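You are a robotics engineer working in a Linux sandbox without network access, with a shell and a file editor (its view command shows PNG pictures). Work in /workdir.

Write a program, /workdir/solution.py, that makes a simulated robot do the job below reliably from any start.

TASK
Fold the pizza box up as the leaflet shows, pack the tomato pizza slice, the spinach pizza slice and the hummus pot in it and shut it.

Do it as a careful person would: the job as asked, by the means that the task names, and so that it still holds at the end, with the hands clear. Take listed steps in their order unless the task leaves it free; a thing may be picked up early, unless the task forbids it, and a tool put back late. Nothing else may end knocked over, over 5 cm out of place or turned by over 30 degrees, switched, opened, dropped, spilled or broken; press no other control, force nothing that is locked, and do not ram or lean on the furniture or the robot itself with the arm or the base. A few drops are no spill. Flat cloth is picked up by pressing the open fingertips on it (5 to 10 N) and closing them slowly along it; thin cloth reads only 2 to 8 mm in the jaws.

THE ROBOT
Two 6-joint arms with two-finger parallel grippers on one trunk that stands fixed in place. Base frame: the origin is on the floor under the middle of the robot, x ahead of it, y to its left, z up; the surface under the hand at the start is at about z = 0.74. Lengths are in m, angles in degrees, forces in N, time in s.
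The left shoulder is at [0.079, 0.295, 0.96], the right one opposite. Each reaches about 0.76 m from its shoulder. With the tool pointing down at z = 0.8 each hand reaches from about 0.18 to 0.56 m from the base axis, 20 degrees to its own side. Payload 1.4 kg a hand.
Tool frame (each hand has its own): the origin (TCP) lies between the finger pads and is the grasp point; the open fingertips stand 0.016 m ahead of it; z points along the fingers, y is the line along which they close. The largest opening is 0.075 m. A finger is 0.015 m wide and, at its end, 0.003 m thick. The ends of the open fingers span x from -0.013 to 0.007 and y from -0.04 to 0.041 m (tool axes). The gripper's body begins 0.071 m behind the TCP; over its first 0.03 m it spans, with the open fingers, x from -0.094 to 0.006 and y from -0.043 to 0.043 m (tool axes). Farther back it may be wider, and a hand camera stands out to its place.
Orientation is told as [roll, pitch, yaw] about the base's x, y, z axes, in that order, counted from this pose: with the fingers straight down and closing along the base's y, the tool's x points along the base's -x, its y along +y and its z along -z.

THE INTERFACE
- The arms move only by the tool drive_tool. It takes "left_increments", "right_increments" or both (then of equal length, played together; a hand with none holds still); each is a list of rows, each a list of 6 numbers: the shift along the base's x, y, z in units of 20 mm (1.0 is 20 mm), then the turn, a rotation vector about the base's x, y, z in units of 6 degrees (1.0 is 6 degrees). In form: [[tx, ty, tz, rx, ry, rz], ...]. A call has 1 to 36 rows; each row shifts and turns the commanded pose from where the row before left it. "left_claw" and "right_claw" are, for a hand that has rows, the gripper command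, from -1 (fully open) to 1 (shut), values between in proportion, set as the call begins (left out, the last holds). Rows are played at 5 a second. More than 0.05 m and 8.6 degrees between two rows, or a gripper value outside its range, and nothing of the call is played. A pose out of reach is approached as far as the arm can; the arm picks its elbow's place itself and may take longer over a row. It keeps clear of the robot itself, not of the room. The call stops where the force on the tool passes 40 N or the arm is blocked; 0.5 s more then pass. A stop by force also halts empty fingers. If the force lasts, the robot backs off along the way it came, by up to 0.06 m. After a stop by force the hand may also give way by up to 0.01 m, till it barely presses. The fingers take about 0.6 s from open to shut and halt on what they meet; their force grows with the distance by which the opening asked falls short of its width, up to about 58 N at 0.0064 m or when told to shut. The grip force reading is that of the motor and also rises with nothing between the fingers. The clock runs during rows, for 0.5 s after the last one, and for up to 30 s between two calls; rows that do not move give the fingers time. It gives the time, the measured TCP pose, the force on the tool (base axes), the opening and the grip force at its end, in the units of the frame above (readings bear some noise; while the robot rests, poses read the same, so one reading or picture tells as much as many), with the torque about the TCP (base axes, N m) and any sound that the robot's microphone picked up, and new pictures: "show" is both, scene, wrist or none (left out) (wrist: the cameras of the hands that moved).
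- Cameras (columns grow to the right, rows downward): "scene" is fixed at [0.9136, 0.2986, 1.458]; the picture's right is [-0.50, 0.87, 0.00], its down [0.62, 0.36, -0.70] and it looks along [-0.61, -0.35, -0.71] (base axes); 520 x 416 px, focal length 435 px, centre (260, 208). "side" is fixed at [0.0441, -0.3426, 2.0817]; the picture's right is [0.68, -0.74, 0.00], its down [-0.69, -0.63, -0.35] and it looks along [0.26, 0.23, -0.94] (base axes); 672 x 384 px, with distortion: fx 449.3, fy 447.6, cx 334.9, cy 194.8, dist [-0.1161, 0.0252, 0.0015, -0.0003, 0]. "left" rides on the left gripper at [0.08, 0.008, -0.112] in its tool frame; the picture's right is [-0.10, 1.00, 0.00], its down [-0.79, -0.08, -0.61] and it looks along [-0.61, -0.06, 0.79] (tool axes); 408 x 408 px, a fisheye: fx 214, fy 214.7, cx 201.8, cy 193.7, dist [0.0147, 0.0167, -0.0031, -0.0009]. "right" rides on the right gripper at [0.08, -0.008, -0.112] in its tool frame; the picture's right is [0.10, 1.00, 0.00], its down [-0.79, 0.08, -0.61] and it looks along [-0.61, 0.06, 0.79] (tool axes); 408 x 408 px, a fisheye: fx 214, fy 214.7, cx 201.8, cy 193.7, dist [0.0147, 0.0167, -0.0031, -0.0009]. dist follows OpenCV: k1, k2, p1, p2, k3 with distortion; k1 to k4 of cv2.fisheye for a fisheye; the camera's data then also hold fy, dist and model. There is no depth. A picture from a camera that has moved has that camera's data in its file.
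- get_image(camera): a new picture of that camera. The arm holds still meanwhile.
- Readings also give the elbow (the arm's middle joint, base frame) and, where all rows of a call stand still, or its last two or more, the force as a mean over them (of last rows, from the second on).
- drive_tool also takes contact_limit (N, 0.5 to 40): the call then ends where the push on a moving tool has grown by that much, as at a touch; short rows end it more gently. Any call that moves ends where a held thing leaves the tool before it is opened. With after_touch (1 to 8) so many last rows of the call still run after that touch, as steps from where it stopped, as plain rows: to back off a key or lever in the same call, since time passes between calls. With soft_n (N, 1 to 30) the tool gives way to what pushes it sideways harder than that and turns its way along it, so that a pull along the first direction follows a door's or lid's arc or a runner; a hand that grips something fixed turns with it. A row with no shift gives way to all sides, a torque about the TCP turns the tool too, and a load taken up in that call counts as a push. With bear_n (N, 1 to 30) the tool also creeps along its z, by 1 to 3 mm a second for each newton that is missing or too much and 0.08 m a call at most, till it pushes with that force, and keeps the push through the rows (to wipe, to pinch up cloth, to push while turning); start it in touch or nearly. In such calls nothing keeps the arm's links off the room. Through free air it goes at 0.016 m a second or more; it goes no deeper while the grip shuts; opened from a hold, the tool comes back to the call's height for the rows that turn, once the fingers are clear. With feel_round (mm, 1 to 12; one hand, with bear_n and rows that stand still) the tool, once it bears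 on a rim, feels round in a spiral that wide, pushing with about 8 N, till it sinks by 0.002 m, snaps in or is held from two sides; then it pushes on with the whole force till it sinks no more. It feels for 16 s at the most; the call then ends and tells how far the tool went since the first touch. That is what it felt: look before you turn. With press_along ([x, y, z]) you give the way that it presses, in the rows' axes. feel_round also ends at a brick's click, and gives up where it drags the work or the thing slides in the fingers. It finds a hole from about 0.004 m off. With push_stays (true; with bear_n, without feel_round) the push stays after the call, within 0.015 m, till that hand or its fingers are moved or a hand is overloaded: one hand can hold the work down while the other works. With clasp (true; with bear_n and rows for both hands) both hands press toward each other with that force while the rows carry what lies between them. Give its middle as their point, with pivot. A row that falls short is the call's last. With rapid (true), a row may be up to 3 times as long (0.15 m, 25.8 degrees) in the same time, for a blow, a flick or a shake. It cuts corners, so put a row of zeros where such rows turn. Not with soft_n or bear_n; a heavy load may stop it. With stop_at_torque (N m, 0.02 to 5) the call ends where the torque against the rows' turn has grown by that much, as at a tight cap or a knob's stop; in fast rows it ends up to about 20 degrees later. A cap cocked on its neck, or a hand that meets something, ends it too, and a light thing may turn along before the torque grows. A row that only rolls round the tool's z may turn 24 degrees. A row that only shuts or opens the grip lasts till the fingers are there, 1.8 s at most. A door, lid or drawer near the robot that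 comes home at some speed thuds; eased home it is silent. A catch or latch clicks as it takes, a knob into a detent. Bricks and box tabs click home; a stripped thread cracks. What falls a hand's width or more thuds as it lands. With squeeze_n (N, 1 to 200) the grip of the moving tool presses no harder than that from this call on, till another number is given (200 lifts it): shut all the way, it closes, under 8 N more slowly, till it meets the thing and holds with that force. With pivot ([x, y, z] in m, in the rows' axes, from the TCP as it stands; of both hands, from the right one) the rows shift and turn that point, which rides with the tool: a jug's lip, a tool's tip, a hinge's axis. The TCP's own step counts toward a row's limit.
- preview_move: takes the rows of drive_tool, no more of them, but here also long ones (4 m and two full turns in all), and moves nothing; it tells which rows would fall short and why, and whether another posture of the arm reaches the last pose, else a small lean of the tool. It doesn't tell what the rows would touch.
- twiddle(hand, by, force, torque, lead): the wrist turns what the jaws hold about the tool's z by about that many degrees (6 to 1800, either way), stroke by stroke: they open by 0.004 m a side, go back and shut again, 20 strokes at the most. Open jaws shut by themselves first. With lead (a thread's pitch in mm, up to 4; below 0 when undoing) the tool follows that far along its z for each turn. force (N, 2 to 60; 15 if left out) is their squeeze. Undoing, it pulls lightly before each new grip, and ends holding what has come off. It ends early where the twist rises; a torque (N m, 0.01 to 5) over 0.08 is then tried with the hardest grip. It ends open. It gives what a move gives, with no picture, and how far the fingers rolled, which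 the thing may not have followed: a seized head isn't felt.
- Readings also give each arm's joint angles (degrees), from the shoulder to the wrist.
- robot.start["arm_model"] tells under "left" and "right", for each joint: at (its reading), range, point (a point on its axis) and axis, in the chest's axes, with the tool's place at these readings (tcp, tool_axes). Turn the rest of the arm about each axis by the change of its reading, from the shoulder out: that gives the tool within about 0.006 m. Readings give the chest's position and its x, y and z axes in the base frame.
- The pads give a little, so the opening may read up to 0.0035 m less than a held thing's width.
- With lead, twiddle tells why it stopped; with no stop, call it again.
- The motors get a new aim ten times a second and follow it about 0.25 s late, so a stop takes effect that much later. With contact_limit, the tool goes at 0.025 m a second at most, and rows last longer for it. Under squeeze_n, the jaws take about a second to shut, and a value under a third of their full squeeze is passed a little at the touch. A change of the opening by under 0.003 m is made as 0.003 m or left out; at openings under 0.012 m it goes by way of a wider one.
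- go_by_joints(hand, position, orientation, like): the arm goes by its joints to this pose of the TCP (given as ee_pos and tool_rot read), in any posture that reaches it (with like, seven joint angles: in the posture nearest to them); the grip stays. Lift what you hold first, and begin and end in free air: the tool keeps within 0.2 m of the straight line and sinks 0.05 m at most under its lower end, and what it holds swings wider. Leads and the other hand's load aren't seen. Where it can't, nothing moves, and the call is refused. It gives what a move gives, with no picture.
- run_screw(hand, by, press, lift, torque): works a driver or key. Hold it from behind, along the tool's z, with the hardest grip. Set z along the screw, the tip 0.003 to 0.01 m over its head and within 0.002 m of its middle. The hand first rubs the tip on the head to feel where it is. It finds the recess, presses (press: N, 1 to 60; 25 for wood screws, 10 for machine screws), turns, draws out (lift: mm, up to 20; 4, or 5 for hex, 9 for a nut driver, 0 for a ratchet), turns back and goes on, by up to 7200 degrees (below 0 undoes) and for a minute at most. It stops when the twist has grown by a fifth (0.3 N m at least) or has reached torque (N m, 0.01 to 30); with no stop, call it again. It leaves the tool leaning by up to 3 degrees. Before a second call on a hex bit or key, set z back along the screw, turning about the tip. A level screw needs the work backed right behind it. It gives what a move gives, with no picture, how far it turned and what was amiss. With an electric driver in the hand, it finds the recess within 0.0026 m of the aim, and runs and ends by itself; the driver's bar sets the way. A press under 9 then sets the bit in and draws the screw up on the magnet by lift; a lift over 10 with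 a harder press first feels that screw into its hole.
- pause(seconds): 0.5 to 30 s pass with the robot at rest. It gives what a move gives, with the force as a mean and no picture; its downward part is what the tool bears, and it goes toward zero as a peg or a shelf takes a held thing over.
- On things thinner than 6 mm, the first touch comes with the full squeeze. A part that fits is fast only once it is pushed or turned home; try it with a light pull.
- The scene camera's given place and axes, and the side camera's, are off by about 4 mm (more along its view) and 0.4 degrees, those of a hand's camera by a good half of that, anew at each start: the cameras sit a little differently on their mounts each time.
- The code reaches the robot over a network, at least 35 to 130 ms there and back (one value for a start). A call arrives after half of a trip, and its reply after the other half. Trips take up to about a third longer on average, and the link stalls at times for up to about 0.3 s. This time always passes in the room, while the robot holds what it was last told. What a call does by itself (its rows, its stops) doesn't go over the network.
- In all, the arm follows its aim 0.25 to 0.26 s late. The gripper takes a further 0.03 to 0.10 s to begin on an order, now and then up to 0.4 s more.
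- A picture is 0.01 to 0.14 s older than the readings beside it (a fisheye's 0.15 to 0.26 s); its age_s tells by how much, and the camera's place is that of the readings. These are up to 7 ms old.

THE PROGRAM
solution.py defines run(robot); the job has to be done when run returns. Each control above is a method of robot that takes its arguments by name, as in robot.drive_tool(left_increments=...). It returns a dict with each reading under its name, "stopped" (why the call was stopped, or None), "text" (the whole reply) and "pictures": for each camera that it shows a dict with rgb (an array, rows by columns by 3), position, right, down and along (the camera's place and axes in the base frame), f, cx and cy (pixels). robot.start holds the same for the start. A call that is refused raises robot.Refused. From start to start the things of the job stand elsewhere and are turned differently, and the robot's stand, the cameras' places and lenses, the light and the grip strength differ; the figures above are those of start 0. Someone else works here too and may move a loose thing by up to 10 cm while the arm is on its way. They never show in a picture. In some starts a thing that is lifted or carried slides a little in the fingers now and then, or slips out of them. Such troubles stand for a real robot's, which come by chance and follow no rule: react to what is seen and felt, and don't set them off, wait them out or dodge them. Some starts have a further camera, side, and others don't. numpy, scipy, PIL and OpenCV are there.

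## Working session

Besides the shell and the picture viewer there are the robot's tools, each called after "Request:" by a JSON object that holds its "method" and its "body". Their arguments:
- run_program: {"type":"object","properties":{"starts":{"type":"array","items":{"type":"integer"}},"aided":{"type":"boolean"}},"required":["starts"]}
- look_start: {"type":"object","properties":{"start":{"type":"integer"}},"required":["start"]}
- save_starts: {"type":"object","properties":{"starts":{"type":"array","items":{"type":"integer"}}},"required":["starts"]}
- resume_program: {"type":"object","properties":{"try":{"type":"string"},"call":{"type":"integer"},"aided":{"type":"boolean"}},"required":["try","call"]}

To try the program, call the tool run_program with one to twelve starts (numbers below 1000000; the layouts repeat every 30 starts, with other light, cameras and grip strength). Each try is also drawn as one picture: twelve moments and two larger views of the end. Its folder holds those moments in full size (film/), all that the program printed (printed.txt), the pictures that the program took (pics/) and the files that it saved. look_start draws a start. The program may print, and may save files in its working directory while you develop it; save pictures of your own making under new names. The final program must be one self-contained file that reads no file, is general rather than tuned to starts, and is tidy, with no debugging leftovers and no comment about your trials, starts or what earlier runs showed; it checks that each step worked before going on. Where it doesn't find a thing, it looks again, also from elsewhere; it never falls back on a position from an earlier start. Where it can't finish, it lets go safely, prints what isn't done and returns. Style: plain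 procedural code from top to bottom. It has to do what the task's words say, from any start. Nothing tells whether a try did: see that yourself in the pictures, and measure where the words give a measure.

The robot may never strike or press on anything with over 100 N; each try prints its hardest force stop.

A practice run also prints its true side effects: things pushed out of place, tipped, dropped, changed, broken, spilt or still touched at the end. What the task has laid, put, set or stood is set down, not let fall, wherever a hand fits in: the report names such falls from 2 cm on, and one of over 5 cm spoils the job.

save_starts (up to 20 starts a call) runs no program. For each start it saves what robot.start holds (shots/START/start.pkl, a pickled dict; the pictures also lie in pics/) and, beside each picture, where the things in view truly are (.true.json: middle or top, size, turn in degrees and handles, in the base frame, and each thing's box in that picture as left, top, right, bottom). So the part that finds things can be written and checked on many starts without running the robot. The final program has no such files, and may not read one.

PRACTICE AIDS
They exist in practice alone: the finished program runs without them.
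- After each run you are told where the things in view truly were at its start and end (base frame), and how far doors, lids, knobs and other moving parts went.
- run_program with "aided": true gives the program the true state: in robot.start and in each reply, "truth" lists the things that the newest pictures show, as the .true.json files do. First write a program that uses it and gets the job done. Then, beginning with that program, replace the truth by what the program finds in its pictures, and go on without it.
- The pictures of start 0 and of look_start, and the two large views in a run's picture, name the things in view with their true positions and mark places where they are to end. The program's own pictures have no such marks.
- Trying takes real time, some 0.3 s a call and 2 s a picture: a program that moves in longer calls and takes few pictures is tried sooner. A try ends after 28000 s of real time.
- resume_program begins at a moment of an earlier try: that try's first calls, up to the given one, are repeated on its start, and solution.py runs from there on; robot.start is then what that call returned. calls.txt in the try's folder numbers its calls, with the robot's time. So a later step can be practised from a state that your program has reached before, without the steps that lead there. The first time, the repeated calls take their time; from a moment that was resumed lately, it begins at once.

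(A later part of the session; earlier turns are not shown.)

```bash
cd /workdir && cat src/d_see.py src/e_place.py
```

```text
from c_arm import *


# ---------------------------------------------------------------- looking

JOINT_DOUBT = np.array([0.3, 0.5, 0.5, 0.8, 0.8, 0.8])     # degrees by which a joint's offset may change between looks
CELLS = np.stack(np.meshgrid(np.arange(0.15, 0.8, 0.01), np.arange(0.06, 0.5, 0.01), TABLE + np.arange(0.005, 0.1, 0.015), indexing="ij"), -1)


def view_of(camera, picture, doubt=1.0):
    if camera in HANDS:
        T, J = forward(camera, true_joints(camera))
        J = J * np.repeat([np.pi / 180, 1], 3)[:, None] * JOINT_DOUBT * doubt
        view = make_view(picture, T @ world[camera]["mount"], T[:3, 3], J @ J.T + np.diag(np.repeat([0.001, 0.1], 3)) ** 2)
        return dict(view, camera=camera, joints=true_joints(camera))
    T = world["cameras"].get(camera, camera_pose(picture))
    spread = [0.001, 0.06] if camera in world["cameras"] else [0.004, 0.35]
    return dict(make_view(picture, T, T[:3, 3], np.diag(np.repeat(spread, 3)) ** 2), camera=camera)


def take_view(camera, doubt=1.0):
    return view_of(camera, world["robot"].get_image(camera=camera)["pictures"][camera], doubt)


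def adopt(view):
    """Keep what a fit has shown about a camera's place: for a hand, as offsets of its joints."""
    if view["camera"] in HANDS:
        arm = world[view["camera"]]
        arm["offset"] = arm["offset"] + solve(view["camera"], view["pose"] @ inverse(arm["mount"]), view["joints"])[0] - view["joints"]
    else:
        world["cameras"].setdefault(view["camera"], view["pose"])


def level(T):
    return pose([*T[:2, 3], TABLE], turn([0, 0, heading(T)]))


def heading(T):
    return np.degrees(np.arctan2(T[1, 0], T[0, 0]))


def expect(name, angle, doubt):
    """Note the angle that a crease should have now, for the next look to check."""
    world["angles"][name], world["doubts"][name], world["play"][name] = float(angle), doubt, 2.0


def fit_state(views, box, shift):
    """The box's pose and angles that fit the views best, and the share of its edges that are found with them."""
    angles, doubts = dict(world["angles"]), world["doubts"]
    box_spread = [shift, shift, 0.0002, 0.1, 0.1, shift * 300]
    sure = EDGES[~edges_moved_by(doubts)]
    box, angles, _ = fit_box(views, box, angles, box_spread, world["play"], (14, 9, 6, 4), sure)
    for name in [name for name in HINGES if name in doubts] * min(len(doubts), 2):
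        values = np.arange(-60 if "ear" in name else 0, 150, 2.0)
        scores = scan_angle(views, box, angles, name, values, EDGES[edges_moved_by([name])])
        scores = np.convolve(np.pad(scores, 1, "edge"), [0.25, 0.5, 0.25], "valid")
        angles[name] = values[np.argmax(scores - np.minimum(4, 0.5 * ((values - world["angles"][name]) / doubts[name]) ** 2))]
    box, angles, _ = fit_box(views, box, angles, box_spread, {**world["play"], **dict.fromkeys(doubts, 6.0)}, (4, 3, 2))
    found, due = edge_support(views, box, angles)
    return box, angles, found.sum() / (due.sum() + 10)


def look(*cameras, shift=0.002):
    """Take pictures and bring up to date where the box and the hands are; search if the box is not where it was."""
    views = [take_view(camera) for camera in cameras]
    given = [view["pose"] for view in views]
    box, angles, share = fit_state(views, world["box"], shift)
    if share < 0.62:
        others = [dict(view, pose=T) for view, T in zip(views, given)]
        others += [take_view(camera) for camera in world["cameras"] if camera not in cameras]
        again = fit_state(others, search_box(others, world["box"], world["angles"], 0.14, 30), 0.01)
        if again[2] > share:
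            views, (box, angles, share) = others, again
    world["share"] = share
    if share < 0.45:
        raise Halted("the box was not seen")
    moved = np.linalg.norm(box[:2, 3] - world["box"][:2, 3])
    world.update(box=level(box), angles=angles, doubts={})
    for view in views:
        adopt(view)
    if moved > 0.03 + shift:
        raise Halted("the box has been moved")
    return views


def calibrate_mount(hand, reply):
    """Measure a hand camera's place from a picture of its open fingers, and keep the clearest result."""
    arm, picture = world[hand], reply["pictures"][hand]
    given = inverse(read_pose(reply, hand)) @ camera_pose(picture)
    mount, share = fit_mount(picture, given, 1 if hand == "right" else -1)
    if share > arm.get("mount share", -1):
        arm["mount"], arm["mount share"] = mount if share > 0.5 else given, share


def over_table(x, y, z, tilt=0, yaw=0):
    return pose([x, y, z], turn([0, 0, yaw]) @ facing(tilt=tilt))


def find_blank():
    """Find the flat blank with all cameras, and with it where each camera truly is. Gives the views."""
    for x, y in ((0.29, 0.0), (0.25, 0.12), (0.33, -0.06)):
        move("right", over_table(x, -0.24 - y / 2, 0.97, 10), jaws=WIDEST, step=0.035)
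        move("left", over_table(x, 0.13 + y, 0.97, 10), jaws=WIDEST, step=0.035)
        world["cameras"] = {}
        fixed = [take_view(camera) for camera in world["robot"].start["pictures"] if camera not in HANDS]
        box = search_box(fixed, pose([0.44, -0.12, TABLE]), world["angles"], 0.28, 180)
        views = list(fixed)
        for hand in HANDS:
            reply = dict(world["reply"], **world["robot"].get_image(camera=hand))
            calibrate_mount(hand, reply)
            view = view_of(hand, reply["pictures"][hand], 3.0)
            view["pose"] = box @ inverse(search_box([view], box, world["angles"], 0.06, 8)) @ view["pose"]
            fit_box([view], box, world["angles"], [1e-4] * 3 + [0.01] * 3, world["play"], (14, 9, 6, 4))
            views.append(view)
        box, _, share = fit_state(views, box, 0.02)
        if share > 0.6:
            world["box"] = level(box)
            for view in views:
                adopt(view)
            return views
    raise NotDone("the box's blank was not found")


def table_end(views, axis, places, across):
    """Where along x or y, among these places, the pale table begins."""
    points = np.full((len(places), len(across), 3), TABLE)
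    points[..., axis], points[..., 1 - axis] = places[:, None], across
    step, score = np.eye(3)[axis] * 0.008, 0
    for view in views:
        pale = 1 - ramp(view["brown"], 0.15, 0.3)
        score = score + (seen_at(view, pale * view["free"], points + step) * seen_at(view, 1 - pale, points - step)).mean(1)
    score = np.convolve(score, [1, 2, 3, 2, 1], "same") / 9
    return places[score.argmax()] if score.max() > 0.25 else places[0]


def box_points(box):
    """Points along the edges of the box as it is folded now, if it stood at this place."""
    panels = placed_panels(box, world["angles"])[EDGE_PANEL[::2]]
    return np.einsum("nij,nj->ni", panels[:, :3, :3], EDGE_POINT[::2]) + panels[:, :3, 3]


def food_corners(name, T, margin=0.0):
    size = FOOD_SIZE[name]
    rim = RING * (size[0] / 2 + margin) if name == POT else np.sign(RING[3::6]) * (size / 2 + margin)
    return apply(T, np.vstack([rim, rim - [0, 0, size[2]]]))


def carve(view):
    """Strike out of the map of other things all cells through which a view shows the table, the blank or the food."""
    shapes = [apply(T, np.c_[outline, np.zeros(len(outline))])
              for T, (_, _, _, outline) in zip(placed_panels(world["box"], world["angles"]), PANELS.values())]
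    known = np.zeros(view["brown"].shape, np.uint8)
    for shape in shapes + [food_corners(name, T, 0.008) for name, T in world["food"].items()]:
        rim = np.linspace(shape, np.roll(shape, 1, 0), 6).reshape(-1, 3)
        pixels = project(view["picture"], apply(inverse(view["pose"]), rim))
        cv2.fillConvexPoly(known, cv2.convexHull(pixels.round().astype(np.int32)), 1)
    clear = view["free"] * np.maximum(cv2.dilate(known, np.ones((5, 5), np.uint8)), view["brown"] < 0.27)
    world["taken"] &= seen_at(view, clear.astype(np.float32), CELLS) < 0.5


def obstacles(without=None):
    """A search tree of points on the other things that stand on the table, and on the food."""
    taken = np.logical_or.accumulate(world["taken"][..., ::-1], 2)[..., ::-1] & world["taken"][..., :1]
    points = [CELLS[cv2.morphologyEx(taken.astype(np.uint8), cv2.MORPH_OPEN, np.ones((2, 2), np.uint8), anchor=(0, 0)) > 0], [[0, 0, 0]]]
    for name, T in world["food"].items():
        if name != without:
            corners = food_corners(name, T)
            rim = np.linspace(corners, np.roll(corners.reshape(2, -1, 3), 1, 1).reshape(-1, 3), 2 if name == POT else 20).reshape(-1, 3)
            points += [rim, (rim + T[:3, 3]) / 2]
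    return cKDTree(np.vstack(points))


def find_food(name, views, near=None):
    """Search the table, or the neighbourhood of a place, for a piece of food. Gives whether it showed clearly."""
    height = TABLE + FOOD_SIZE[name][2]
    T, score = search_food(views, name, pose([0.5, 0.12, height]) if near is None else level(near) @ pose([0, 0, height - TABLE]),
                           0.34 if near is None else 0.13, 180)
    if score > 0.55:
        world["food"][name] = T
    return score > 0.55


def survey():
    """Find the blank, the food, the table's ends and what else stands on it."""
    world.update(angles=dict.fromkeys(HINGES, 0.0), play=dict.fromkeys(HINGES, 0.2), doubts={}, food={}, box=np.eye(4))
    for hand in HANDS:
        calibrate_mount(hand, world["robot"].start)
    views = find_blank()
    for x, y, tilt, yaw in ((0.36, 0.33, 20, -10), (0.47, 0.12, 28, -10)):
        move("left", over_table(x, y, 0.98, tilt, yaw), step=0.035)
        views += look("left")[:1]
    for name in FOOD_SIZE:
        find_food(name, [view for view in views if view["camera"] != "right"])
    world["near edge"] = table_end(views, 0, np.arange(0.08, 0.45, 0.002), np.arange(-0.45, 0.3, 0.01))
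    world["wall"] = table_end(views, 1, np.arange(-0.8, -0.3, 0.002), world["near edge"] + np.arange(0.02, 0.35, 0.01))
    world["far limit"] = max(0.515, box_points(world["box"])[:, 0].max() - 0.01)
    world["taken"] = CELLS[..., 0] > world["near edge"] + 0.015
    for view in views:
        if view["camera"] in HANDS:
            carve(view)
    return views
from d_see import *


# ---------------------------------------------------------------- holding the box and sliding it to where it can be worked on

def press_down(hand, u, v, axes, press, jaws=0):
    """Set the fingertips on a flat part of the box and bear down on it."""
    approach(hand, spot((u, v, 95), axes), jaws=jaws, squeeze_n=200)
    look(hand)
    move(hand, spot((u, v, 15), axes))
    settle(hand, spot((u, v, 15), axes), 2)
    move(hand, spot((u, v, 4.5), axes), step=0.004, push=(0, 0, 0))
    follow(hand, [spot((u, v, 4.5), axes)] * 4, (0, 0, -press / 2))
    brace(hand, (0, 0, -press))
    if np.linalg.norm(where(hand) - (u, v, 4)) > 20:
        raise Halted("the hand did not come down on the box")


def brace(hand, force):
    lean_on(hand, wrench(true_pose(hand), TIP, force))


def let_up(hand, height=100):
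    T = true_pose(hand)
    follow(hand, [T] * 4 + [raised(T, 3), raised(T, 8)])
    move(hand, lifted(T, height))


def park(hand, **options):
    goal = over_table(0.3, 0.25 if hand == "left" else -0.28, 0.98, 15)
    if np.linalg.norm(true_pose(hand)[:3, 3] - goal[:3, 3]) > 0.02:
        approach(hand, goal, 225 if world["angles"]["back"] > 20 else 130, **options)


def hand_points(jaws):
    """Points on the outside of a hand, in the tool's frame."""
    side = np.array([(7, jaws / 2 + 3, 16), (7, jaws / 2 + 24, -55), (7, 43, -100), (-94, 43, -100), (-94, 43, -65), (-8, jaws / 2 + 3, 16)])
    points = np.vstack([*np.linspace(side, np.roll(side, 1, 0), 6, endpoint=False), (92, 20, -100), (92, 20, -125), (-44, 40, -170), (-44, 45, -220)])
    return np.vstack([points, points * [1, -1, 1]]) / 1000


def clearance(things, points):
    """How many mm these points keep from the other things and from the wall."""
    return 1000 * min(things.query(points, distance_upper_bound=0.05)[0].min(), 0.05, points[:, 1].min() - world["wall"])


# For each stage: the best place for the box (x, y, heading), a point of it that the table has to bear,
# and the hands' hardest poses there (hand, fingertips, yaw, lean, tilt, jaws).
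STATIONS = {
    "start": ((0.38, -0.135, 8), (-92, 0), [
        ("right", (-121, 0, 0), 90, 0, 0, 62), ("right", (-110, 0, 20), 90, 0, -42, 50)]),
    "sides": ((0.38, -0.135, 8), (-60, 50), [
        ("right", (121, 0, 0), 90, 0, 0, 62), ("right", (121, 0, 95), 90, 0, 0, 62),
        ("right", (0, 166, 0), 0, 0, 0, 62), ("right", (0, 166, 95), 0, 0, 0, 62),
        ("right", (118, -35, 0), 90, 28, 0, 75), ("right", (-118, -35, 0), 90, 28, 0, 75),
        ("left", (10, 50, 3), 0, -35, 0, 0), ("left", (-50, 50, 3), 0, -35, 0, 0)]),
    "ears": ((0.38, -0.135, 8), (-50, 0), [
        ("right", (88, 122, 31), -75, 0, 0, 50), ("right", (88, 122, 100), -75, 0, 0, 50), ("right", (100, -122, 100), 90, 0, 0, 50),
        ("right", (-92, -111, 31), -90, 0, 0, 50), ("right", (-100, 111, 100), 100, 0, 0, 50), ("right", (77, 36, 31), 72, 0, 0, 0),
        ("left", (55, 172, 3), 0, -42, 0, 0)]),
    "front": ((0.38, -0.135, 8), (-45, 80), [
        ("left", (-10, 197, 2), 0, -30, 0, 0), ("left", (-10, 131, 4), 0, 12, 15, 0), ("left", (-10, 104, 35), 0, -40, 15, 75),
        ("left", (-10, 68, 25), 0, 0, 15, 36), ("left", (-10, 78, 100), 0, 0, 15, 36), ("left", (-10, 110, 105), 0, 5, 15, 36),
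        ("left", (0, 78, 90), -90, -8, 0, 60), ("right", (-10, -35, 3), 0, 17, 0, 0)]),
    "lid": ((0.38, -0.05, 6), (-87, -220), [
        ("right", (112, -220, 0), 90, 0, 0, 54), ("right", (112, -220, 95), 90, 0, 0, 54), ("right", (-105, -220, 18), 90, 0, -42, 42),
        ("right", (0, -309, 0), 0, 0, 0, 75), ("right", (-100, -187, 0), 90, 12, 0, 75), ("right", (-54, -304, 80), 0, 15, 30, 66),
        ("right", (-20, -57, 215), 0, -22, 30, 0), ("right", (-20, -210, 160), 0, -52, 30, 0),
        ("left", (0, -58, 3), 0, -20, 8, 0), ("left", (0, -58, 95), 0, -20, 8, 0), ("left", (0, -10, 3), 0, -27, 8, 0)]),
    "shut": ((0.38, -0.05, 6), (-70, 0), [
        ("right", (0, -272, 205), 0, 15, 0, 0), ("right", (0, -246, 87), 0, 26, 0, 0), ("right", (0, -138, 90), 0, 45, 0, 75),
        ("right", (0, -38, 48), 0, 10, 0, 75), ("left", (0, 110, 38), 0, -33, 8, 0), ("left", (0, 70, 70), 0, -20, 8, 0)]),
}


def station_cost(stage, box, things, enough):
    """How ill a place for the box suits a stage: too near to things, the wall or the table's edge, or out of reach."""
    _, borne, poses = STATIONS[stage]
    edges, now = box_points(box), box_points(world["box"])
    short = [10 - clearance(things, edges), 1000 * (edges[:, 0].max() - world["far limit"]),
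             12 - 1000 * (apply(box, mm(*borne, 0))[0] - world["near edge"]),
             min(6, clearance(things, now)) - clearance(things, np.vstack([box_points(T) for T in between(world["box"], box, 0.02, 6)]))]
    cost = (np.maximum(0, short) ** 2).sum() / 2
    for hand, point, yaw, lean, tilt, jaws in poses:
        if cost < enough:
            T = spot(point, facing(yaw, lean, tilt), frame=box)
            cost += max(0, 10 - clearance(things, apply(T, hand_points(jaws)))) ** 2 / 2 + min(100, max(0, 4 - joint_room(hand, T)) ** 2)
    return cost


def choose_station(stage):
    """The place for the box that suits a stage best; where it stands, unless another is clearly better."""
    best, things, scale = STATIONS[stage][0], obstacles(), (0.025, 0.035, 7)
    steps = np.stack(np.meshgrid(np.arange(-6, 10) * 0.01, np.arange(-12, 10) * 0.0125, np.arange(-6, 5) * 4.0), -1).reshape(-1, 3)
    costs = ((steps / scale) ** 2).sum(1)
    chosen = world["box"]
    least = (((np.r_[chosen[:2, 3], heading(chosen)] - best) / scale) ** 2).sum() * 0.8 + station_cost(stage, chosen, things, np.inf) - 3
    for k in np.argsort(costs):
        if costs[k] < least:
            x, y, angle = best + steps[k]
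            box = pose([x, y, TABLE], turn([0, 0, angle]))
            cost = costs[k] + station_cost(stage, box, things, least - costs[k])
            if cost < least:
                chosen, least = box, cost
    return chosen


def shift_box(goal):
    """Slide the box over the table under the open fingertips."""
    park("left")
    press_down("right", 0, -25, facing(0, 0, 12), 8, WIDEST)
    grip, extra = inverse(world["box"]) @ true_pose("right"), np.zeros(3)
    path = [T @ grip for T in between(world["box"], goal, 0.005, 2.0)]
    way = (path[-1] - true_pose("right"))[:3, 3] @ world["box"][:3, :3]
    arc = 0.04 * np.radians(heading(goal) - heading(world["box"]))
    rub = np.r_[way, 0, 0, 0.04 * arc] * 2.8 / np.hypot(np.linalg.norm(way), arc)
    try:
        for rows in np.array_split(path, len(path) // 5 + 1) + [path[-1:] * 3] * 3:
            extra = steer("right", list(rows), rub - [0, 0, 8, 0, 0, 0], extra=extra) * [1, 1, 0]
            if np.linalg.norm(pose_error(path[-1], true_pose("right"))[:2]) < 0.004 and np.array_equal(rows[-1], path[-1]):
                break
    finally:
        world["box"] = level(true_pose("right") @ inverse(grip))
    let_up("right", 120)
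    look("right", shift=0.008)


def place_box(stage):
    for _ in range(3):
        goal = choose_station(stage)
        if np.linalg.norm(pose_error(goal, world["box"]) * [1, 1, 1, 0.2, 0.2, 0.2]) < 0.008:
            break
        shift_box(goal)
```

```bash
cd /workdir && cat src/f_fold.py src/h_main.py
```

```text
from e_place import *


# ---------------------------------------------------------------- folding the box

SIDES, WINGS = ("near side", "far side"), ("far wing", "near wing")
EARS = ("far back ear", "near back ear", "near front ear", "far front ear")
STARTED = 9                                            # degrees from which a finger can push a panel up by its edge


def ray(angle):
    return np.array([cosd(angle), sind(angle)])


def sprung_back(angle):
    return max(0.0, 0.64 * (angle - 17))


def crease_frame(name, along):
    """In the box's frame: x runs out over the flat panel and y along its crease. Also the panel's length and width (mm)."""
    _, point, axis, outline = PANELS[name]
    C = pose(point + np.abs(axis) * along / 1000, np.stack([np.cross([0, 0, 1.0], axis), -axis, [0, 0, 1]], 1))
    length, width = np.ptp(outline @ C[:2, :2], axis=0) * 1000
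    return C, length - 2.8 * (name == "inner"), width


def first_lift(name, along):
    """Start a flat panel: pinch it from its crease to its edge, and roll the hand over the finger on the crease."""
    C, length, _ = crease_frame(name, along)
    axes = turn(2.3 * C[:3, 1]) @ facing(90 * abs(C[0, 0]))
    inner, wide = -np.sign(axes[:, 1] @ C[:3, 0]), length + 13

    def at(z, jaws=wide):
        return spot(apply(C, mm(-2, 0, z + 1.3)) * 1000, axes, (0, inner * jaws / 2, 16))

    approach("right", at(25), jaws=wide, squeeze_n=200)
    look("right")
    move("right", at(8), step=0.01)
    settle("right", at(8))
    move("right", at(0), step=0.003, push=(0, 0, 0))
    follow("right", [at(0)] * 3, (0, 0, -12))
    follow("right", [at(0, wide - 11 * min(1, k / 4)) for k in range(7)], (0, 0, -12), jaws=0, squeeze_n=9)
    T = true_pose("right")
    follow("right", [T] * 4, (0, 0, -24))
    follow("right", [T] * 2, (0, 0, -24), jaws=0, squeeze_n=17)
    T = inverse(world["box"]) @ true_pose("right")
    pivot, angle = apply(T, mm(0, inner * opening("right") / 2, 16)) * 1000, 0
    while angle < 42 and opening("right") > 0.6 * length:
        finger = (0, inner * opening("right") / 2, 16)
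        follow("right", [spot(pivot, turn(-C[:3, 1] * (angle + k)) @ T[:3, :3], finger) for k in (2, 4, 6)],
               (0, 0, -24 + 0.3 * max(0, angle - 12)), finger)
        angle += 6
    world["angles"][name] += sprung_back(angle - 6 * (opening("right") < 0.6 * length))
    world["play"][name] = 1.0
    T = true_pose("right")
    follow("right", [T] * 3 + [raised(T, z) for z in (2, 4, 6)], jaws=opening("right") + 8, squeeze_n=200)
    play({"right": [world["right"]["command"]] * 2}, {"right": WIDEST})
    move("right", T @ pose([0, 0, -0.045]), at(70))


def sweep(name, along, axes, top):
    """With the outer finger, push a started panel over to an angle from which it springs back to where it belongs."""
    C, length, width = crease_frame(name, along)
    finger = (7 * (abs(axes[2, 0]) > 0.1), np.sign(axes[:, 1] @ C[:3, 0]) * WIDEST / 2, 16)
    axes, start, bias = turn(4 * C[:3, 1]) @ axes, world["angles"][name], 0.0
    edge = length * ray(start) + 1.3 * ray(start - 90)
    lap = min(14.0, edge[1])                           # how far the fingertip reaches down past the edge
    grip = min(3.8, 1.5 + 2.5 * cosd(start))

    def at(out, up):
        return spot(apply(C, mm(out + bias, 0, up)) * 1000, axes, finger)

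    def here():
        return apply(inverse(C), where("right", finger) / 1000)[::2] * 1000 - [bias, 0]

    def state():
        """The panel's angle as the fingertip tells it, and how far from the crease that bears on it."""
        out, up = here()
        if out > 1.3:
            return np.degrees(np.arctan2(up + lap, out) + 1.3 / length), np.clip(up if out < 8 else length, length - lap - 6, length - lap)
        return np.degrees(np.arctan2(up, out) + 1.3 / np.hypot(out, up)), np.hypot(out, up)

    def place(angle, lever):
        return 1.3 * ray(angle - 90) + (length * ray(angle) - [0, lap] if angle < 90 else lever * ray(angle))

    def force(angle, lever, extra):
        moment = 0.88 * width * ramp(angle - start, -4, 17 + 0.56 * start) + 150 * (name in SIDES) * ramp(angle, 133, 142)
        if angle >= 90:
            return (moment / lever + extra) * ray(angle + 90) - ray(angle) * np.clip(1 + 0.4 * (lever - length + 10), 0.5, 3)
        inward = max(moment / length / max(sind(angle), 0.85), grip * (angle < 60)) + extra * sind(angle)
        return np.array([-1, np.clip(((moment / length + extra) / inward - sind(angle)) / max(cosd(angle), 0.5), -0.3, 0.3)]) * inward

    def go(places, forces, fade):
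        follow("right", [at(*p) for p in places], np.array(forces) @ C[:3, [0, 2]].T, finger, fade=fade)

    touch = edge - [0, lap]
    approach("right", at(edge[0] + 9, 70), jaws=WIDEST, squeeze_n=200)
    look("right")
    move("right", at(*touch + [9, 1]), step=0.01)
    settle("right", at(*touch + [9, 0]), 2)
    expect(name, start, 90)
    go([touch + [max(0, 9 - 3 * k), 0] for k in range(8)], [(-grip * ramp(k, 2, 5), 0) for k in range(8)], 1)
    if start < 35:
        bias = np.clip(here()[0] - edge[0], -6, 3)
    extra = 0.0
    for _ in range(40):
        angle, lever = state()
        if angle > top - 2 or extra > 2.9:
            break
        step = np.clip(0.6 * (top - angle), 4, 11)
        angles = angle + step * np.array([0.33, 0.67, 1])
        go([place(a, lever) for a in angles], [force(a, lever, extra) for a in angles], 2)
        extra = np.clip(0.95 * extra + 0.06 * (0.8 * step - state()[0] + angle), -2, 3)
        peek("right", f"{state()[0]:.0f} x {extra:.1f}", finger)
    angle, lever = state()
    angles = np.linspace(angle, max(sprung_back(angle) - 2, 60), 7)[1:]
    go([place(a, lever) for a in angles], [force(a, lever, 0) * share for a, share in zip(angles, np.linspace(0.6, 0, 6))], 1)
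    (out, up), bias = place(angles[-1], lever), 0.0
    move("right", at(out + 12, up + 6), at(out + 14, 90), step=0.01)
    expect(name, sprung_back(angle), 25)


def raise_sides():
    for name, stage in (("near side", "start"), ("far side", "sides"), ("inner", "sides")):
        if world["angles"][name] < STARTED:
            place_box(stage)
            park("left")
            first_lift(name, 0)
    place_box("sides")
    for name, u in zip(SIDES, (10, -50)):
        if STARTED <= world["angles"][name] < 84:
            approach("right", spot((-110 if u > 0 else 110, -100, 110), facing(90, 28)))
            press_down("left", u, 50, facing(0, -35), 25)
            sweep(name, -35, facing(90, 28), 158 if world["angles"][name] < 60 else 164)
            for end in ("front", "back"):
                expect(name.replace("side", end + " ear"), -20, 25)
            look("right")
            let_up("left")
    return world["angles"]["inner"] >= STARTED and min(world["angles"][name] for name in SIDES) >= 84


def twist_ear(name):
    """Pinch an ear from above and turn it in about its crease."""
    out, ahead = 1 if "far" in name else -1, 1 if "front" in name else -1
    lever, side = 44 if out > 0 else 33, PANELS[name][0]

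    def at(angle, z, aside=0.0):
        way = ahead * (90 + out * angle)
        return spot((out * (91.5 + aside) + lever * cosd(way), ahead * 78.3 + lever * sind(way), z), facing(way - 180 * (out > 0)))

    start = next((a for a in np.arange(max(world["angles"][name], -25), 90, 3) if joint_room("right", at(a, 60)) > 4), 90)
    aside = 36 * cosd(world["angles"][side]) + lever * sind(start - world["angles"][name]) / max(cosd(start), 0.5)
    approach("right", at(start, 68, aside), jaws=50, squeeze_n=200)
    look("right")
    move("right", at(start, 32, aside), step=0.01)
    settle("right", at(start, 31, aside), 2)
    expect(name, start, 90)
    follow("right", [at(start, 31, aside * share) for share in (1, 1, 1, 0.7, 0.4, 0, 0)], jaws=0, squeeze_n=16)
    for a, b in ((start, 110), (110, 162), (162, 92)):
        follow("right", [at(angle, 31) for angle in np.linspace(a, b, int(abs(b - a) / 7) + 2)[1:]])
        peek("right", f"{b}")
    follow("right", [at(92, 31)] * 3, jaws=20, squeeze_n=200)
    move("right", at(92, 100))
    expect(name, 84, 25)
    look("right", shift=0.005)


def fold_ears():
    place_box("ears")
    approach("right", spot((0, -130, 120), facing(45)))
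    press_down("left", 55, 172, facing(0, -42), 16)
    for name in EARS:
        if world["angles"][name] < 74:
            twist_ear(name)
    approach("right", spot((-10, -35, 110), facing(0, 17)))
    let_up("left")
    world["angles"].update(inner=10.0, top=-2.0)
    return min(world["angles"][name] for name in EARS) >= 74


def wall_top(angle):
    """Where the front wall's upper crease is (v, z) at this angle of the wall."""
    return np.array([81.5, 1.3]) + 49.1 * ray(angle)


def scoop():
    """Get the fingertips under the inner wall's edge and lift the whole front of the blank."""
    def at(v, z):
        return spot((-10, v, z), facing(0, -30))

    approach("left", at(196, 30), jaws=0, squeeze_n=200)
    look("left")
    move("left", at(196, 5), step=0.008)
    settle("left", at(196, 3), 2)
    for name, angle in (("front", 38), ("inner", 21)):
        expect(name, angle, 25)
    for way in ([(196, 3, 0, 0), (183, 2.5, -1, 0), (179, 15, -1.5, 0), (174, 29, -2, 0), (168, 39.5, -2.3, 0)],
                [(168, 39.5, -2, 0), (152, 56, -2.5, 0), (130, 70, -2.5, 0), (105, 79, -2.5, -0.5), (85, 81, -2.5, -1)]):
        extra = np.zeros(3)
        for rows in stretches(way, 4):
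            extra = steer("left", [at(*row[:2]) for row in rows], np.c_[np.zeros(4), rows[:, 2:]], extra=extra)
            peek("left", f"{rows[-1, :2]}")
    follow("left", [at(*row) for row in np.linspace((95, 84), (150, 100), 5)])
    look("left")


def prebend():
    """Clamp the wall's top and the inner wall between the fingers, and bend them over against the front wall."""
    def at(wall, slope, back=0):
        return spot((-10 - 0.27 * back, *(wall_top(wall) + back * ray(slope))), facing(0, slope - 90, 15))

    def now():
        angles = world["angles"]
        return angles["front"], angles["front"] + angles["top"] + angles["inner"]

    approach("left", at(*now(), 75), jaws=36, squeeze_n=200)
    look("left")
    wall, slope = now()
    move("left", at(wall, slope), step=0.01)
    settle("left", at(wall, slope))
    for name, angle in (("front", 23), ("top", 53), ("inner", 12)):
        expect(name, angle, 20)
    follow("left", [at(wall, slope)] * 5, jaws=0)
    peek("left", "clamped")
    for way, count in (([(wall, slope, 2.5), (3, 101, min(6, 2 + 0.2 * wall))], 3), ([(3, 101, 3.6), (40, 95, -1.6)], 2)):
        extra = np.zeros(3)
        for rows in np.split(stretches(way, 4 * count)[0], count):
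            extra = steer("left", [at(*row[:2]) for row in rows], [(0, *(row[2] * ray(row[0] - 90))) for row in rows], extra=extra, gain=0.4)
            peek("left", f"{rows[-1, :2]}")
    follow("left", [at(40, 95)] * 3, jaws=36)
    move("left", at(40, 95, 75))
    look("left")


def roll():
    """With the outer finger, stand the front wall up; with the other, turn the inner wall down and squeeze it home."""
    def at(v, z, lean, jaws):
        return spot((-10, v, z), facing(0, -lean, 15), (0, jaws / 2, 16))

    def behind(wall):
        return wall_top(wall) - 9 * ray(wall) + (1.3 + 8 * sind(max(0, 50 - wall))) * ray(wall - 90)

    start = world["angles"]["front"]
    approach("left", at(*behind(start) + [55, 58], 40, WIDEST), jaws=WIDEST, squeeze_n=200)
    look("left")
    move("left", at(*behind(start) + [10, -2], 40, WIDEST), step=0.01)
    for name in ("front", "top", "inner"):
        expect(name, 90, 40)
    extra = np.zeros(3)
    for walls in np.linspace(start, 87, 16).reshape(4, 4):
        pushes = [(0, *(ray(wall + 90) * np.interp(wall, [start, 80, 87], [1, 3.8, 4.3]))) for wall in walls]
        extra = steer("left", [at(*behind(wall), 40, WIDEST) for wall in walls], pushes, (0, WIDEST / 2, 16), extra, 0.3)
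        peek("left", f"{walls[-1]:.0f}", (0, WIDEST / 2, 16))
    way = [(85, 40, 40, 75, -4.3, 0), (85, 39, 40, 50, -4.2, -0.5), (85, 38, 20, 44, -4, -3), (85, 38, 2, 41, -3.6, -5),
           (84, 30, 0, 36, -2.8, -9), (83.5, 22, 0, 29, -2, -9), (83, 17, 0, 22, -1, -9)]
    for rows in stretches(way, 5):
        jaws = rows[-1, 3]
        extra = steer("left", [at(*row[:4]) for row in rows], np.c_[np.zeros(5), rows[:, 4:]], (0, jaws / 2, 16), extra, 0.3, jaws=jaws) * [1, 1, 0]
        peek("left", f"{rows[-1, :4]}", (0, jaws / 2, 16))
    height = where("left")[2]
    for squeeze in (20, 28, 36, 46, 58):
        if height < 30 and opening("left") > 11:
            follow("left", [spot((-10, 76, height), facing(tilt=15))] * 6, jaws=0, squeeze_n=squeeze)
            peek("left", f"squeeze {squeeze}")
    home = height < 30 and 5 < opening("left") < 11
    stay("left", 4, jaws=36, squeeze_n=200)
    move("left", lifted(true_pose("left"), 100))
    return home


def seat():
    """Press the front wall's top down so that the tabs go into their slots."""
    def at(z):
        return spot((0, 78, z), facing(-90, -8))

    approach("left", at(95), jaws=60, squeeze_n=200)
    look("left")
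    move("left", at(61), step=0.01)
    settle("left", at(60))
    move("left", at(54), step=0.003, push=(0, 0, 0))
    for press in (7, 14, 21):
        follow("left", [at(53)] * 4, (0, 0, -press))
        peek("left", f"press {press}")
    let_up("left", 110)
    look("left")


def fold_front():
    place_box("front")
    if world["angles"]["inner"] < 70:
        approach("left", spot((0, 190, 110), facing(0, -30)))
        press_down("right", -10, -35, facing(0, 17), 22)
        if world["angles"]["front"] < 15:
            scoop()
        if world["angles"]["front"] >= 15 and world["angles"]["top"] < 40:
            prebend()
        world["heard"] = ""
        home = world["angles"]["top"] >= 40 and roll()
        if home:
            world["angles"].update(front=90.0, top=80.0, inner=100.0, **dict.fromkeys(SIDES + EARS[2:], 90.0))
            world["doubts"] = {}
        let_up("right")
        park("right")
        if not home:
            look("left")
            return False
    seat()
    return world["heard"].count("click") >= 2


def raise_lid_parts():
    place_box("lid")
    for name, along in (("far wing", -220), ("near wing", -220), ("flap", 0)):
        if world["angles"][name] < STARTED:
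            park("left")
            first_lift(name, along)
    approach("right", spot((60, -260, 110), facing(90, 12)))
    press_down("left", 0, -58, facing(0, -20, 8), 23)
    for name, pull in zip(WINGS, (2.5, -2.5)):
        if STARTED <= world["angles"][name] < 84:
            brace("left", (pull, 0, -23))
            sweep(name, -187, facing(90, 12), 165)
            look("right")
    if STARTED <= world["angles"]["flap"] < 32:
        brace("left", (0, -2, -23))
        sweep("flap", 0, facing(), 100)
        look("right")
    let_up("left")
    return min(world["angles"][name] for name in WINGS) >= 84 and world["angles"]["flap"] >= 32


def raise_back():
    """Take the lid by its flap and swing it up, taut, so that the back wall folds; then bend the flap in."""
    crease = (0, 0, 30)

    def at(angle, lean, back=0):
        return spot((-20, -81.5 - 202.7 * cosd(angle), 1.3 + 202.7 * sind(angle)), facing(0, lean, 30), (0, 0, 30 + back))

    start = world["angles"]["back"] + 0.76 * world["angles"]["lid"]
    lean = np.interp(start, [0, 45], [15, -5])
    approach("right", at(start, lean, 80), 105 + 3 * start, jaws=66, squeeze_n=200)
    look("right")
    move("right", at(start, lean, 2), step=0.01)
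    settle("right", at(start, lean, 1), 2)
    follow("right", [at(start, lean)] * 8, jaws=0, squeeze_n=30)
    peek("right", "pinched")
    for name, angle in (("back", 40), ("lid", 2), ("flap", 45)):
        expect(name, angle, 15)
    way = [(start, lean, 4, 0)] + [row for row in [(20, 8, 4, 0.6), (45, -2, 4, 0.9), (70, -12, 4, 1)] if row[0] > start + 5]
    for rows in stretches(way + [(97, -22, 4, 1.2), (97, -22, 4, 1.2), (70, -28, 2, 0), (48, -52, 2, -1), (48, -25, 1, -0.5), (48, -5, 0, 0)], 9):
        if opening("right") > 1.2:
            follow("right", [at(*row[:2]) for row in rows], [(0, *(pull * ray(180 - a) + lift * ray(90 - a))) for a, _, pull, lift in rows], crease)
            peek("right", f"{rows[-1, :2]}", crease)
    stay("right", 3, jaws=60, squeeze_n=200)
    move("right", true_pose("right") @ pose([0, 0, -0.06]))
    look("right")


def stand_back():
    place_box("lid")
    press_down("left", 0, -10, facing(0, -27, 8), 18)
    raise_back()
    let_up("left")
    return world["angles"]["back"] >= 28
from f_fold import *


# ---------------------------------------------------------------- the job

def clear_hands():
    """Let go of the box, and take both hands up and away."""
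    for hand in HANDS:
        stay(hand, 4, jaws=opening(hand) + 12 if opening(hand) > 1 else None, squeeze_n=200)
    for hand in sorted(HANDS, key=lambda hand: -true_pose(hand)[2, 3]):
        if where(hand)[2] < 200:
            move(hand, true_pose(hand) @ pose([0, 0, -0.04]))
        park(hand)


def look_all_round():
    """See how the box stands, from one place after another."""
    for x, y in ((0.3, 0.12), (0.36, 0.04), (0.26, 0.2)):
        move("left", over_table(x, y, 0.98, 15), jaws=WIDEST, step=0.03)
        try:
            look("left", "right", *world["cameras"], shift=0.15)
            return
        except Halted:
            pass
    raise NotDone("the box was lost from sight")


def until_done(step, failure, tries=4):
    """A step does what is still missing of it, and tells whether it is then seen to be done."""
    for _ in range(tries):
        try:
            if step():
                return
        except Halted:
            clear_hands()
            look_all_round()
    raise NotDone(failure)
```

```bash
cd /workdir && cat src/dev.py build.py tmp/o.sh; sed -n 18,100p src/b_track.py
```

```text
# ================================================================ development only
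import pickle, builtins, time, traceback, functools, copy, sys
np.set_printoptions(suppress=True, linewidth=200, precision=1)
TRUE = {'pizza box right side': 'near side', 'pizza box left side': 'far side', 'pizza box right front ear': 'near front ear',
        'pizza box left front ear': 'far front ear', 'pizza box right back ear': 'near back ear', 'pizza box left back ear': 'far back ear',
        'pizza box front wall': 'front', 'pizza box wall top': 'top', 'pizza box inner wall': 'inner', 'pizza box back wall': 'back',
        'pizza box lid': 'lid', 'pizza box lid flap': 'flap', 'pizza box right lid wing': 'near wing', 'pizza box left lid wing': 'far wing'}
DEV = {'angles': {}, 'things': {}, 'log': [], 'base': 0, 'shown': {}, 'out': None, 'peek': 0, 'depth': 0}


def print(*a, **k):
    builtins.print(' ' * DEV['depth'] + ' '.join(str(x) for x in a).replace('np.float64', ''), file=DEV['out'] or sys.stdout, flush=True)


def abbr(k):
    return ''.join(w[0] for w in k.split()) if ' ' in k else k


def take_truth(reply):
    for t in reply.get('truth', []):
        if t['name'] in TRUE:
            DEV['angles'][TRUE[t['name']]] = t['now']
        else:
            DEV['things'][t['name']] = t


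def true_box():
    b = DEV['things'].get('pizza box')
    return None if b is None else pose([*b['centre'][:2], 0.74], turn([0, 0, b['yaw'] - 180]))


class Spy:
    def __init__(self, robot):
        self.robot, self.start, self.Refused = robot, robot.start, robot.Refused

    def __getattr__(self, name):
        def call(**k):
            reply = getattr(self.robot, name)(**k)
            take_truth(reply)
            if reply.get('stopped'):
                print('STOPPED', reply['stopped'][:90])
            for l in reply.get('text', '').split('\n'):
                if 'reach' in l or l.startswith('heard'):
                    print('NOTE', l[:170])
            return reply
        return call


def ncall():
    return DEV['base'] + DEV['robot']._n - 1


def changes():
    out = {}
    for k, v in DEV['angles'].items():
        if abs(v - DEV['shown'].get(k, 0)) > 1.9:
            DEV['shown'][k] = v
            out[abbr(k)] = round(v)
    return str(out).replace("'", '') if out else ''


def slim(view):
    return {k: copy.copy(v) for k, v in view.items() if k not in ('light', 'free', 'shade', 'brown')}


def fat(v):
    return dict(v, **make_view(v['picture'], v['pose'], v['centre'], v['covariance']))


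def box_error():
    B = true_box()
    if B is None:
        return ''
    E = inverse(B) @ world['box']
    t = DEV['things']['pizza box']
    return f"box {t['centre'][:2]} {(t['yaw']) % 360 - 180:.0f} err {(E[:2, 3] * 1000).round(0)} {heading(E):.1f}" + (f" tilt {t['tilt']}" if t['tilt'] > 1 else '')


_look = look


def look(*cameras, **k):
    before = {h: true_pose(h) for h in HANDS}
    prior = dict(box=world['box'], angles=dict(world['angles']), doubts=dict(world['doubts']), play=dict(world['play']), cameras=dict(world['cameras']))
    DEV['given'] = []
    views = _look(*cameras, **k)
    off = {abbr(n): f"{world['angles'][n]:.0f}/{v:.0f}" for n, v in DEV['angles'].items() if abs(world['angles'][n] - v) > 4}
    corr = ' '.join(str((pose_error(true_pose(h), before[h])[:3] * 1000).round(0)) for h in cameras if h in HANDS)
    seen = changes() if DEV['angles'] else str({abbr(n): round(v) for n, v in world['angles'].items() if abs(v - prior['angles'][n]) > 2 or n in prior['doubts']}).replace("'", '')
    print(f"look#{len(DEV['log'])} {','.join(cameras)} {world['share']:.2f} corr {corr} {box_error()} {seen}", 'OFF ' + str(off).replace("'", '') if off else '')
    DEV['log'].append(dict(views=[slim(v) for v in views], given=DEV['given'], prior=prior, box=world['box'], angles=dict(world['angles']), true_box=true_box(),
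                           true_angles=dict(DEV['angles']), things=copy.deepcopy(DEV['things']), call=ncall(), kw=k))
    return views


_take_view = take_view


def take_view(camera, *a, **k):
    view = _take_view(camera, *a, **k)
    DEV.setdefault('given', []).append(slim(view))
    return view


def peek(hand, tag='', at=TIP):
    if DEV['peek']:
        world['robot'].get_image(camera='scene' if DEV['peek'] > 1 else hand)
    r = world['reply']
    print(f"{tag} {hand[0]} at {where(hand, at).round(1)} F {(world[hand]['push'][:3] @ world['box'][:3, :3]).round(1)} w {opening(hand):.1f} {changes()}")


def save(name):
    state = {k: v for k, v in world.items() if k != 'robot'}
    pickle.dump(dict(world=state, call=ncall(), angles=DEV['angles'], things=DEV['things']), open(name + '.pkl', 'wb'))
    print('saved', name, 'at call', ncall(), 't', world['reply']['t'])


def load(path):
    s = pickle.load(open('/workdir/runs/' + path + '.pkl', 'rb'))
    robot = world['robot']
    world.update(s['world'])
    world.update(robot=robot, reply=robot.start)
    DEV.update(base=s['call'], angles=s['angles'], things=s['things'])


def traced(f, keep):
    @functools.wraps(f)
    def g(*a, **k):
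        args = ' '.join(str(x) for x in a if isinstance(x, (str, int)))
        print('>', f.__name__, args)
        DEV['depth'] += 1
        try:
            result = f(*a, **k)
        except Exception as e:
            print('!', type(e).__name__, e)
            raise
        finally:
            DEV['depth'] -= 1
        if keep:
            n = DEV['count'] = DEV.get('count', 0) + 1
            save(f'{n:02d}_' + (f.__name__ + '_' + args).strip('_').replace(' ', '_'))
        return result
    return g


for _n in 'survey raise_sides fold_ears fold_front raise_lid_parts stand_back pack shut_lid'.split():
    if _n in globals():
        globals()[_n] = traced(globals()[_n], True)
for _n in 'clear_hands shift_box first_lift press_down sweep twist_ear scoop prebend roll seat raise_back fetch lower_lid tuck pick put draw_in'.split():
    if _n in globals():
        globals()[_n] = traced(globals()[_n], False)


def dev_run(robot):
    DEV.update(out=open('out.txt', 'w'), robot=robot)
    t0 = time.time()
    take_truth(robot.start)
    start_arms(Spy(robot))
    try:
        script()
    except BaseException:
        print(traceback.format_exc()[-1500:])
    finally:
        print(f'end: call {ncall()} t {world["reply"]["t"]} real {time.time() - t0:.0f} s cpu {time.process_time():.0f} s')
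        pickle.dump(DEV['log'], open('log.pkl', 'wb'))
#!/usr/bin/env python3
"""build.py            -> solution.py is the final program
   build.py 'code'     -> the final program + src/dev.py, whose run() executes the code given"""
import re, sys, glob, os
parts = sorted(glob.glob('/workdir/src/[a-z]_*.py'))
text = ''
for p in parts:
    s = re.sub(r'^from [a-z]_\w+ import \*\n+', '', open(p).read(), flags=re.M)
    text += s.rstrip('\n') + '\n\n\n'
text = text.rstrip('\n') + '\n'
open('/workdir/final.py', 'w').write(text)
dev = open('/workdir/src/dev.py').read()
open('/workdir/lib.py', 'w').write(text + '\n\n' + dev)
if len(sys.argv) > 1:
    body = sys.argv[1] if sys.argv[1] != '-' else sys.stdin.read()
    text += '\n\n' + dev + '\n\ndef script():\n' + ''.join('    ' + l + '\n' for l in body.strip('\n').split('\n')) + '\n\nrun = dev_run\n'
open('/workdir/solution.py', 'w').write(text)
compile(text, 'solution.py', 'exec')
print(len(open('/workdir/final.py').read().split('\n')), 'lines')
#!/bin/bash
# o.sh RUN_START [from] [to] [width]
d=$(ls -d /workdir/runs/*$1 | tail -1); sed -n "${2:-1},${3:-400}p" $d/out.txt | sed -E -e 's/ +/ /g' -e 's/\[ /[/g' -e 's/ \]/]/g' -e 's/\. / /g' -e 's/\.\]/]/g' -e 's/ box \[[^]]*\] -?[0-9]+//' | cut -c1-${4:-170}
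                    rows.append([number, beyond[0] if beyond else -1, *point, MID, *along, 0, *out, 0])
    rows = np.array(rows)
    return rows[:, 0].astype(int), rows[:, 1].astype(int), rows[:, 2:5], rows[:, 5:8], rows[:, 8:11]


def panel_bounds():
    """Each panel's outline as six half planes."""
    bounds = np.tile([0.0, 0.0, -1.0], (len(PANELS), 6, 1))
    for number, (_, _, _, outline) in enumerate(PANELS.values()):
        corners = outline if len(outline) <= 6 else outline[[0, 1, 2, -3, -2, -1]]
        for k, (a, b) in enumerate(zip(corners, np.roll(corners, -1, 0))):
            out = unit([b[1] - a[1], a[0] - b[0]])
            bounds[number, k] = [*out, -out @ a]
    return bounds


def chain(name):
    return [] if name == "floor" else chain(PANELS[name][0]) + [name]


EDGE_PANEL, EDGE_BEYOND, EDGE_POINT, EDGE_ALONG, EDGE_OUT = edge_samples()
EDGES = np.arange(len(EDGE_PANEL))
BOUNDS = panel_bounds()
MOVED_BY = np.array([[hinge in chain(name) for hinge in HINGES] for name in PANELS])


def edges_moved_by(names):
    return MOVED_BY[EDGE_PANEL][:, [HINGES.index(name) for name in names]].any(1)


def placed_panels(box, angles):
    return box @ np.array(list(panel_poses(angles).values()))


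def panel_hits(panels, eye, points):
    """For each panel and each ray from the eye through a point: how far along it meets the panel (1 is at the point)."""
    start = np.einsum("pji,pj->pi", panels[:, :3, :3], eye - panels[:, :3, 3])
    ray = (points - eye) @ panels[:, :3, :3]
    t = (np.where(start[:, 2] > MID, CARD, 0.0) - start[:, 2])[:, None] / (ray[..., 2] + 1e-12)
    spot = start[:, None, :2] + t[..., None] * ray[..., :2]
    within = (spot @ BOUNDS[:, :, :2].transpose(0, 2, 1) + BOUNDS[:, None, :, 2]).max(2) < 0
    return np.where(within & (t > 0), t, np.inf)


def dot(a, b):
    return (a * b).sum(-1, keepdims=True)


def edges_from(eye, panels, index):
    """The edge points in sight of an eye: numbers, places, directions, the way off the panel, which border on the table."""
    own, beyond = EDGE_PANEL[index], EDGE_BEYOND[index]
    crease = (beyond >= 0)[:, None]
    R, R2 = panels[own, :3, :3], panels[beyond, :3, :3]
    point, along, out, onward = (np.einsum("nij,nj->ni", M, v[index]) for M, v in
                                 ((R, EDGE_POINT), (R, EDGE_ALONG), (R, EDGE_OUT), (R2, EDGE_OUT)))
    point += panels[own, :3, 3]
    sight = eye - point
    face, face2 = R[:, :, 2] * np.sign(dot(sight, R[:, :, 2])), R2[:, :, 2] * np.sign(dot(sight, R2[:, :, 2]))
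    aside = np.cross(along, sight)
    aside *= np.sign(dot(aside, out)) / (np.sqrt(dot(aside, aside)) + 1e-12)
    both_faces = crease & (dot(aside, onward) > 0)
    near, far = (np.isinf(panel_hits(panels, eye, point + aside * d)).all(0) for d in (0.0025, 0.006))
    bare = near & far & ~both_faces[:, 0]
    cut = np.where(dot(sight, out) < 0, face, -face * bare[:, None])
    point += MID * np.where(both_faces, (face + face2) / np.maximum(1 + dot(face, face2), 1), np.where(crease, aside, cut))
    hits = panel_hits(panels, eye, point)
    hits[own, np.arange(len(own))] = hits[np.where(beyond < 0, own, beyond), np.arange(len(own))] = np.inf
    seen = (hits.min(0) > 1 - 0.002 / np.sqrt(dot(sight, sight))[:, 0]) & ((near == far) | both_faces[:, 0])
    return [a[seen] for a in (index, point, along, aside, bare)]


def visible_edges(view, panels, index):
    """The edge points within a picture: numbers, places, pixels, normals, weights, and which border on the table."""
    picture = view["picture"]
    index, point, along, aside, bare = edges_from(view["pose"][:3, 3], panels, index)
    local = apply(inverse(view["pose"]), np.stack([point, point + along * 0.001, point + aside * 0.001]))
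    pixel, ahead, beside = project(picture, local)
    tangent = ahead - pixel
    length = np.sqrt(dot(tangent, tangent)) + 1e-9
    normal = tangent[:, ::-1] * [1, -1] / length
    normal *= np.where(dot(normal, beside - pixel) < 0, -1, 1)
    seen = (pixel > 4).all(1) & (pixel < np.array(picture["rgb"].shape[1::-1]) - 5).all(1) & (local[0, :, 2] > 0.01)
    return [a[seen] for a in (index, point, pixel, normal, np.minimum(1.0, length[:, 0] * 1.5), bare)]
```

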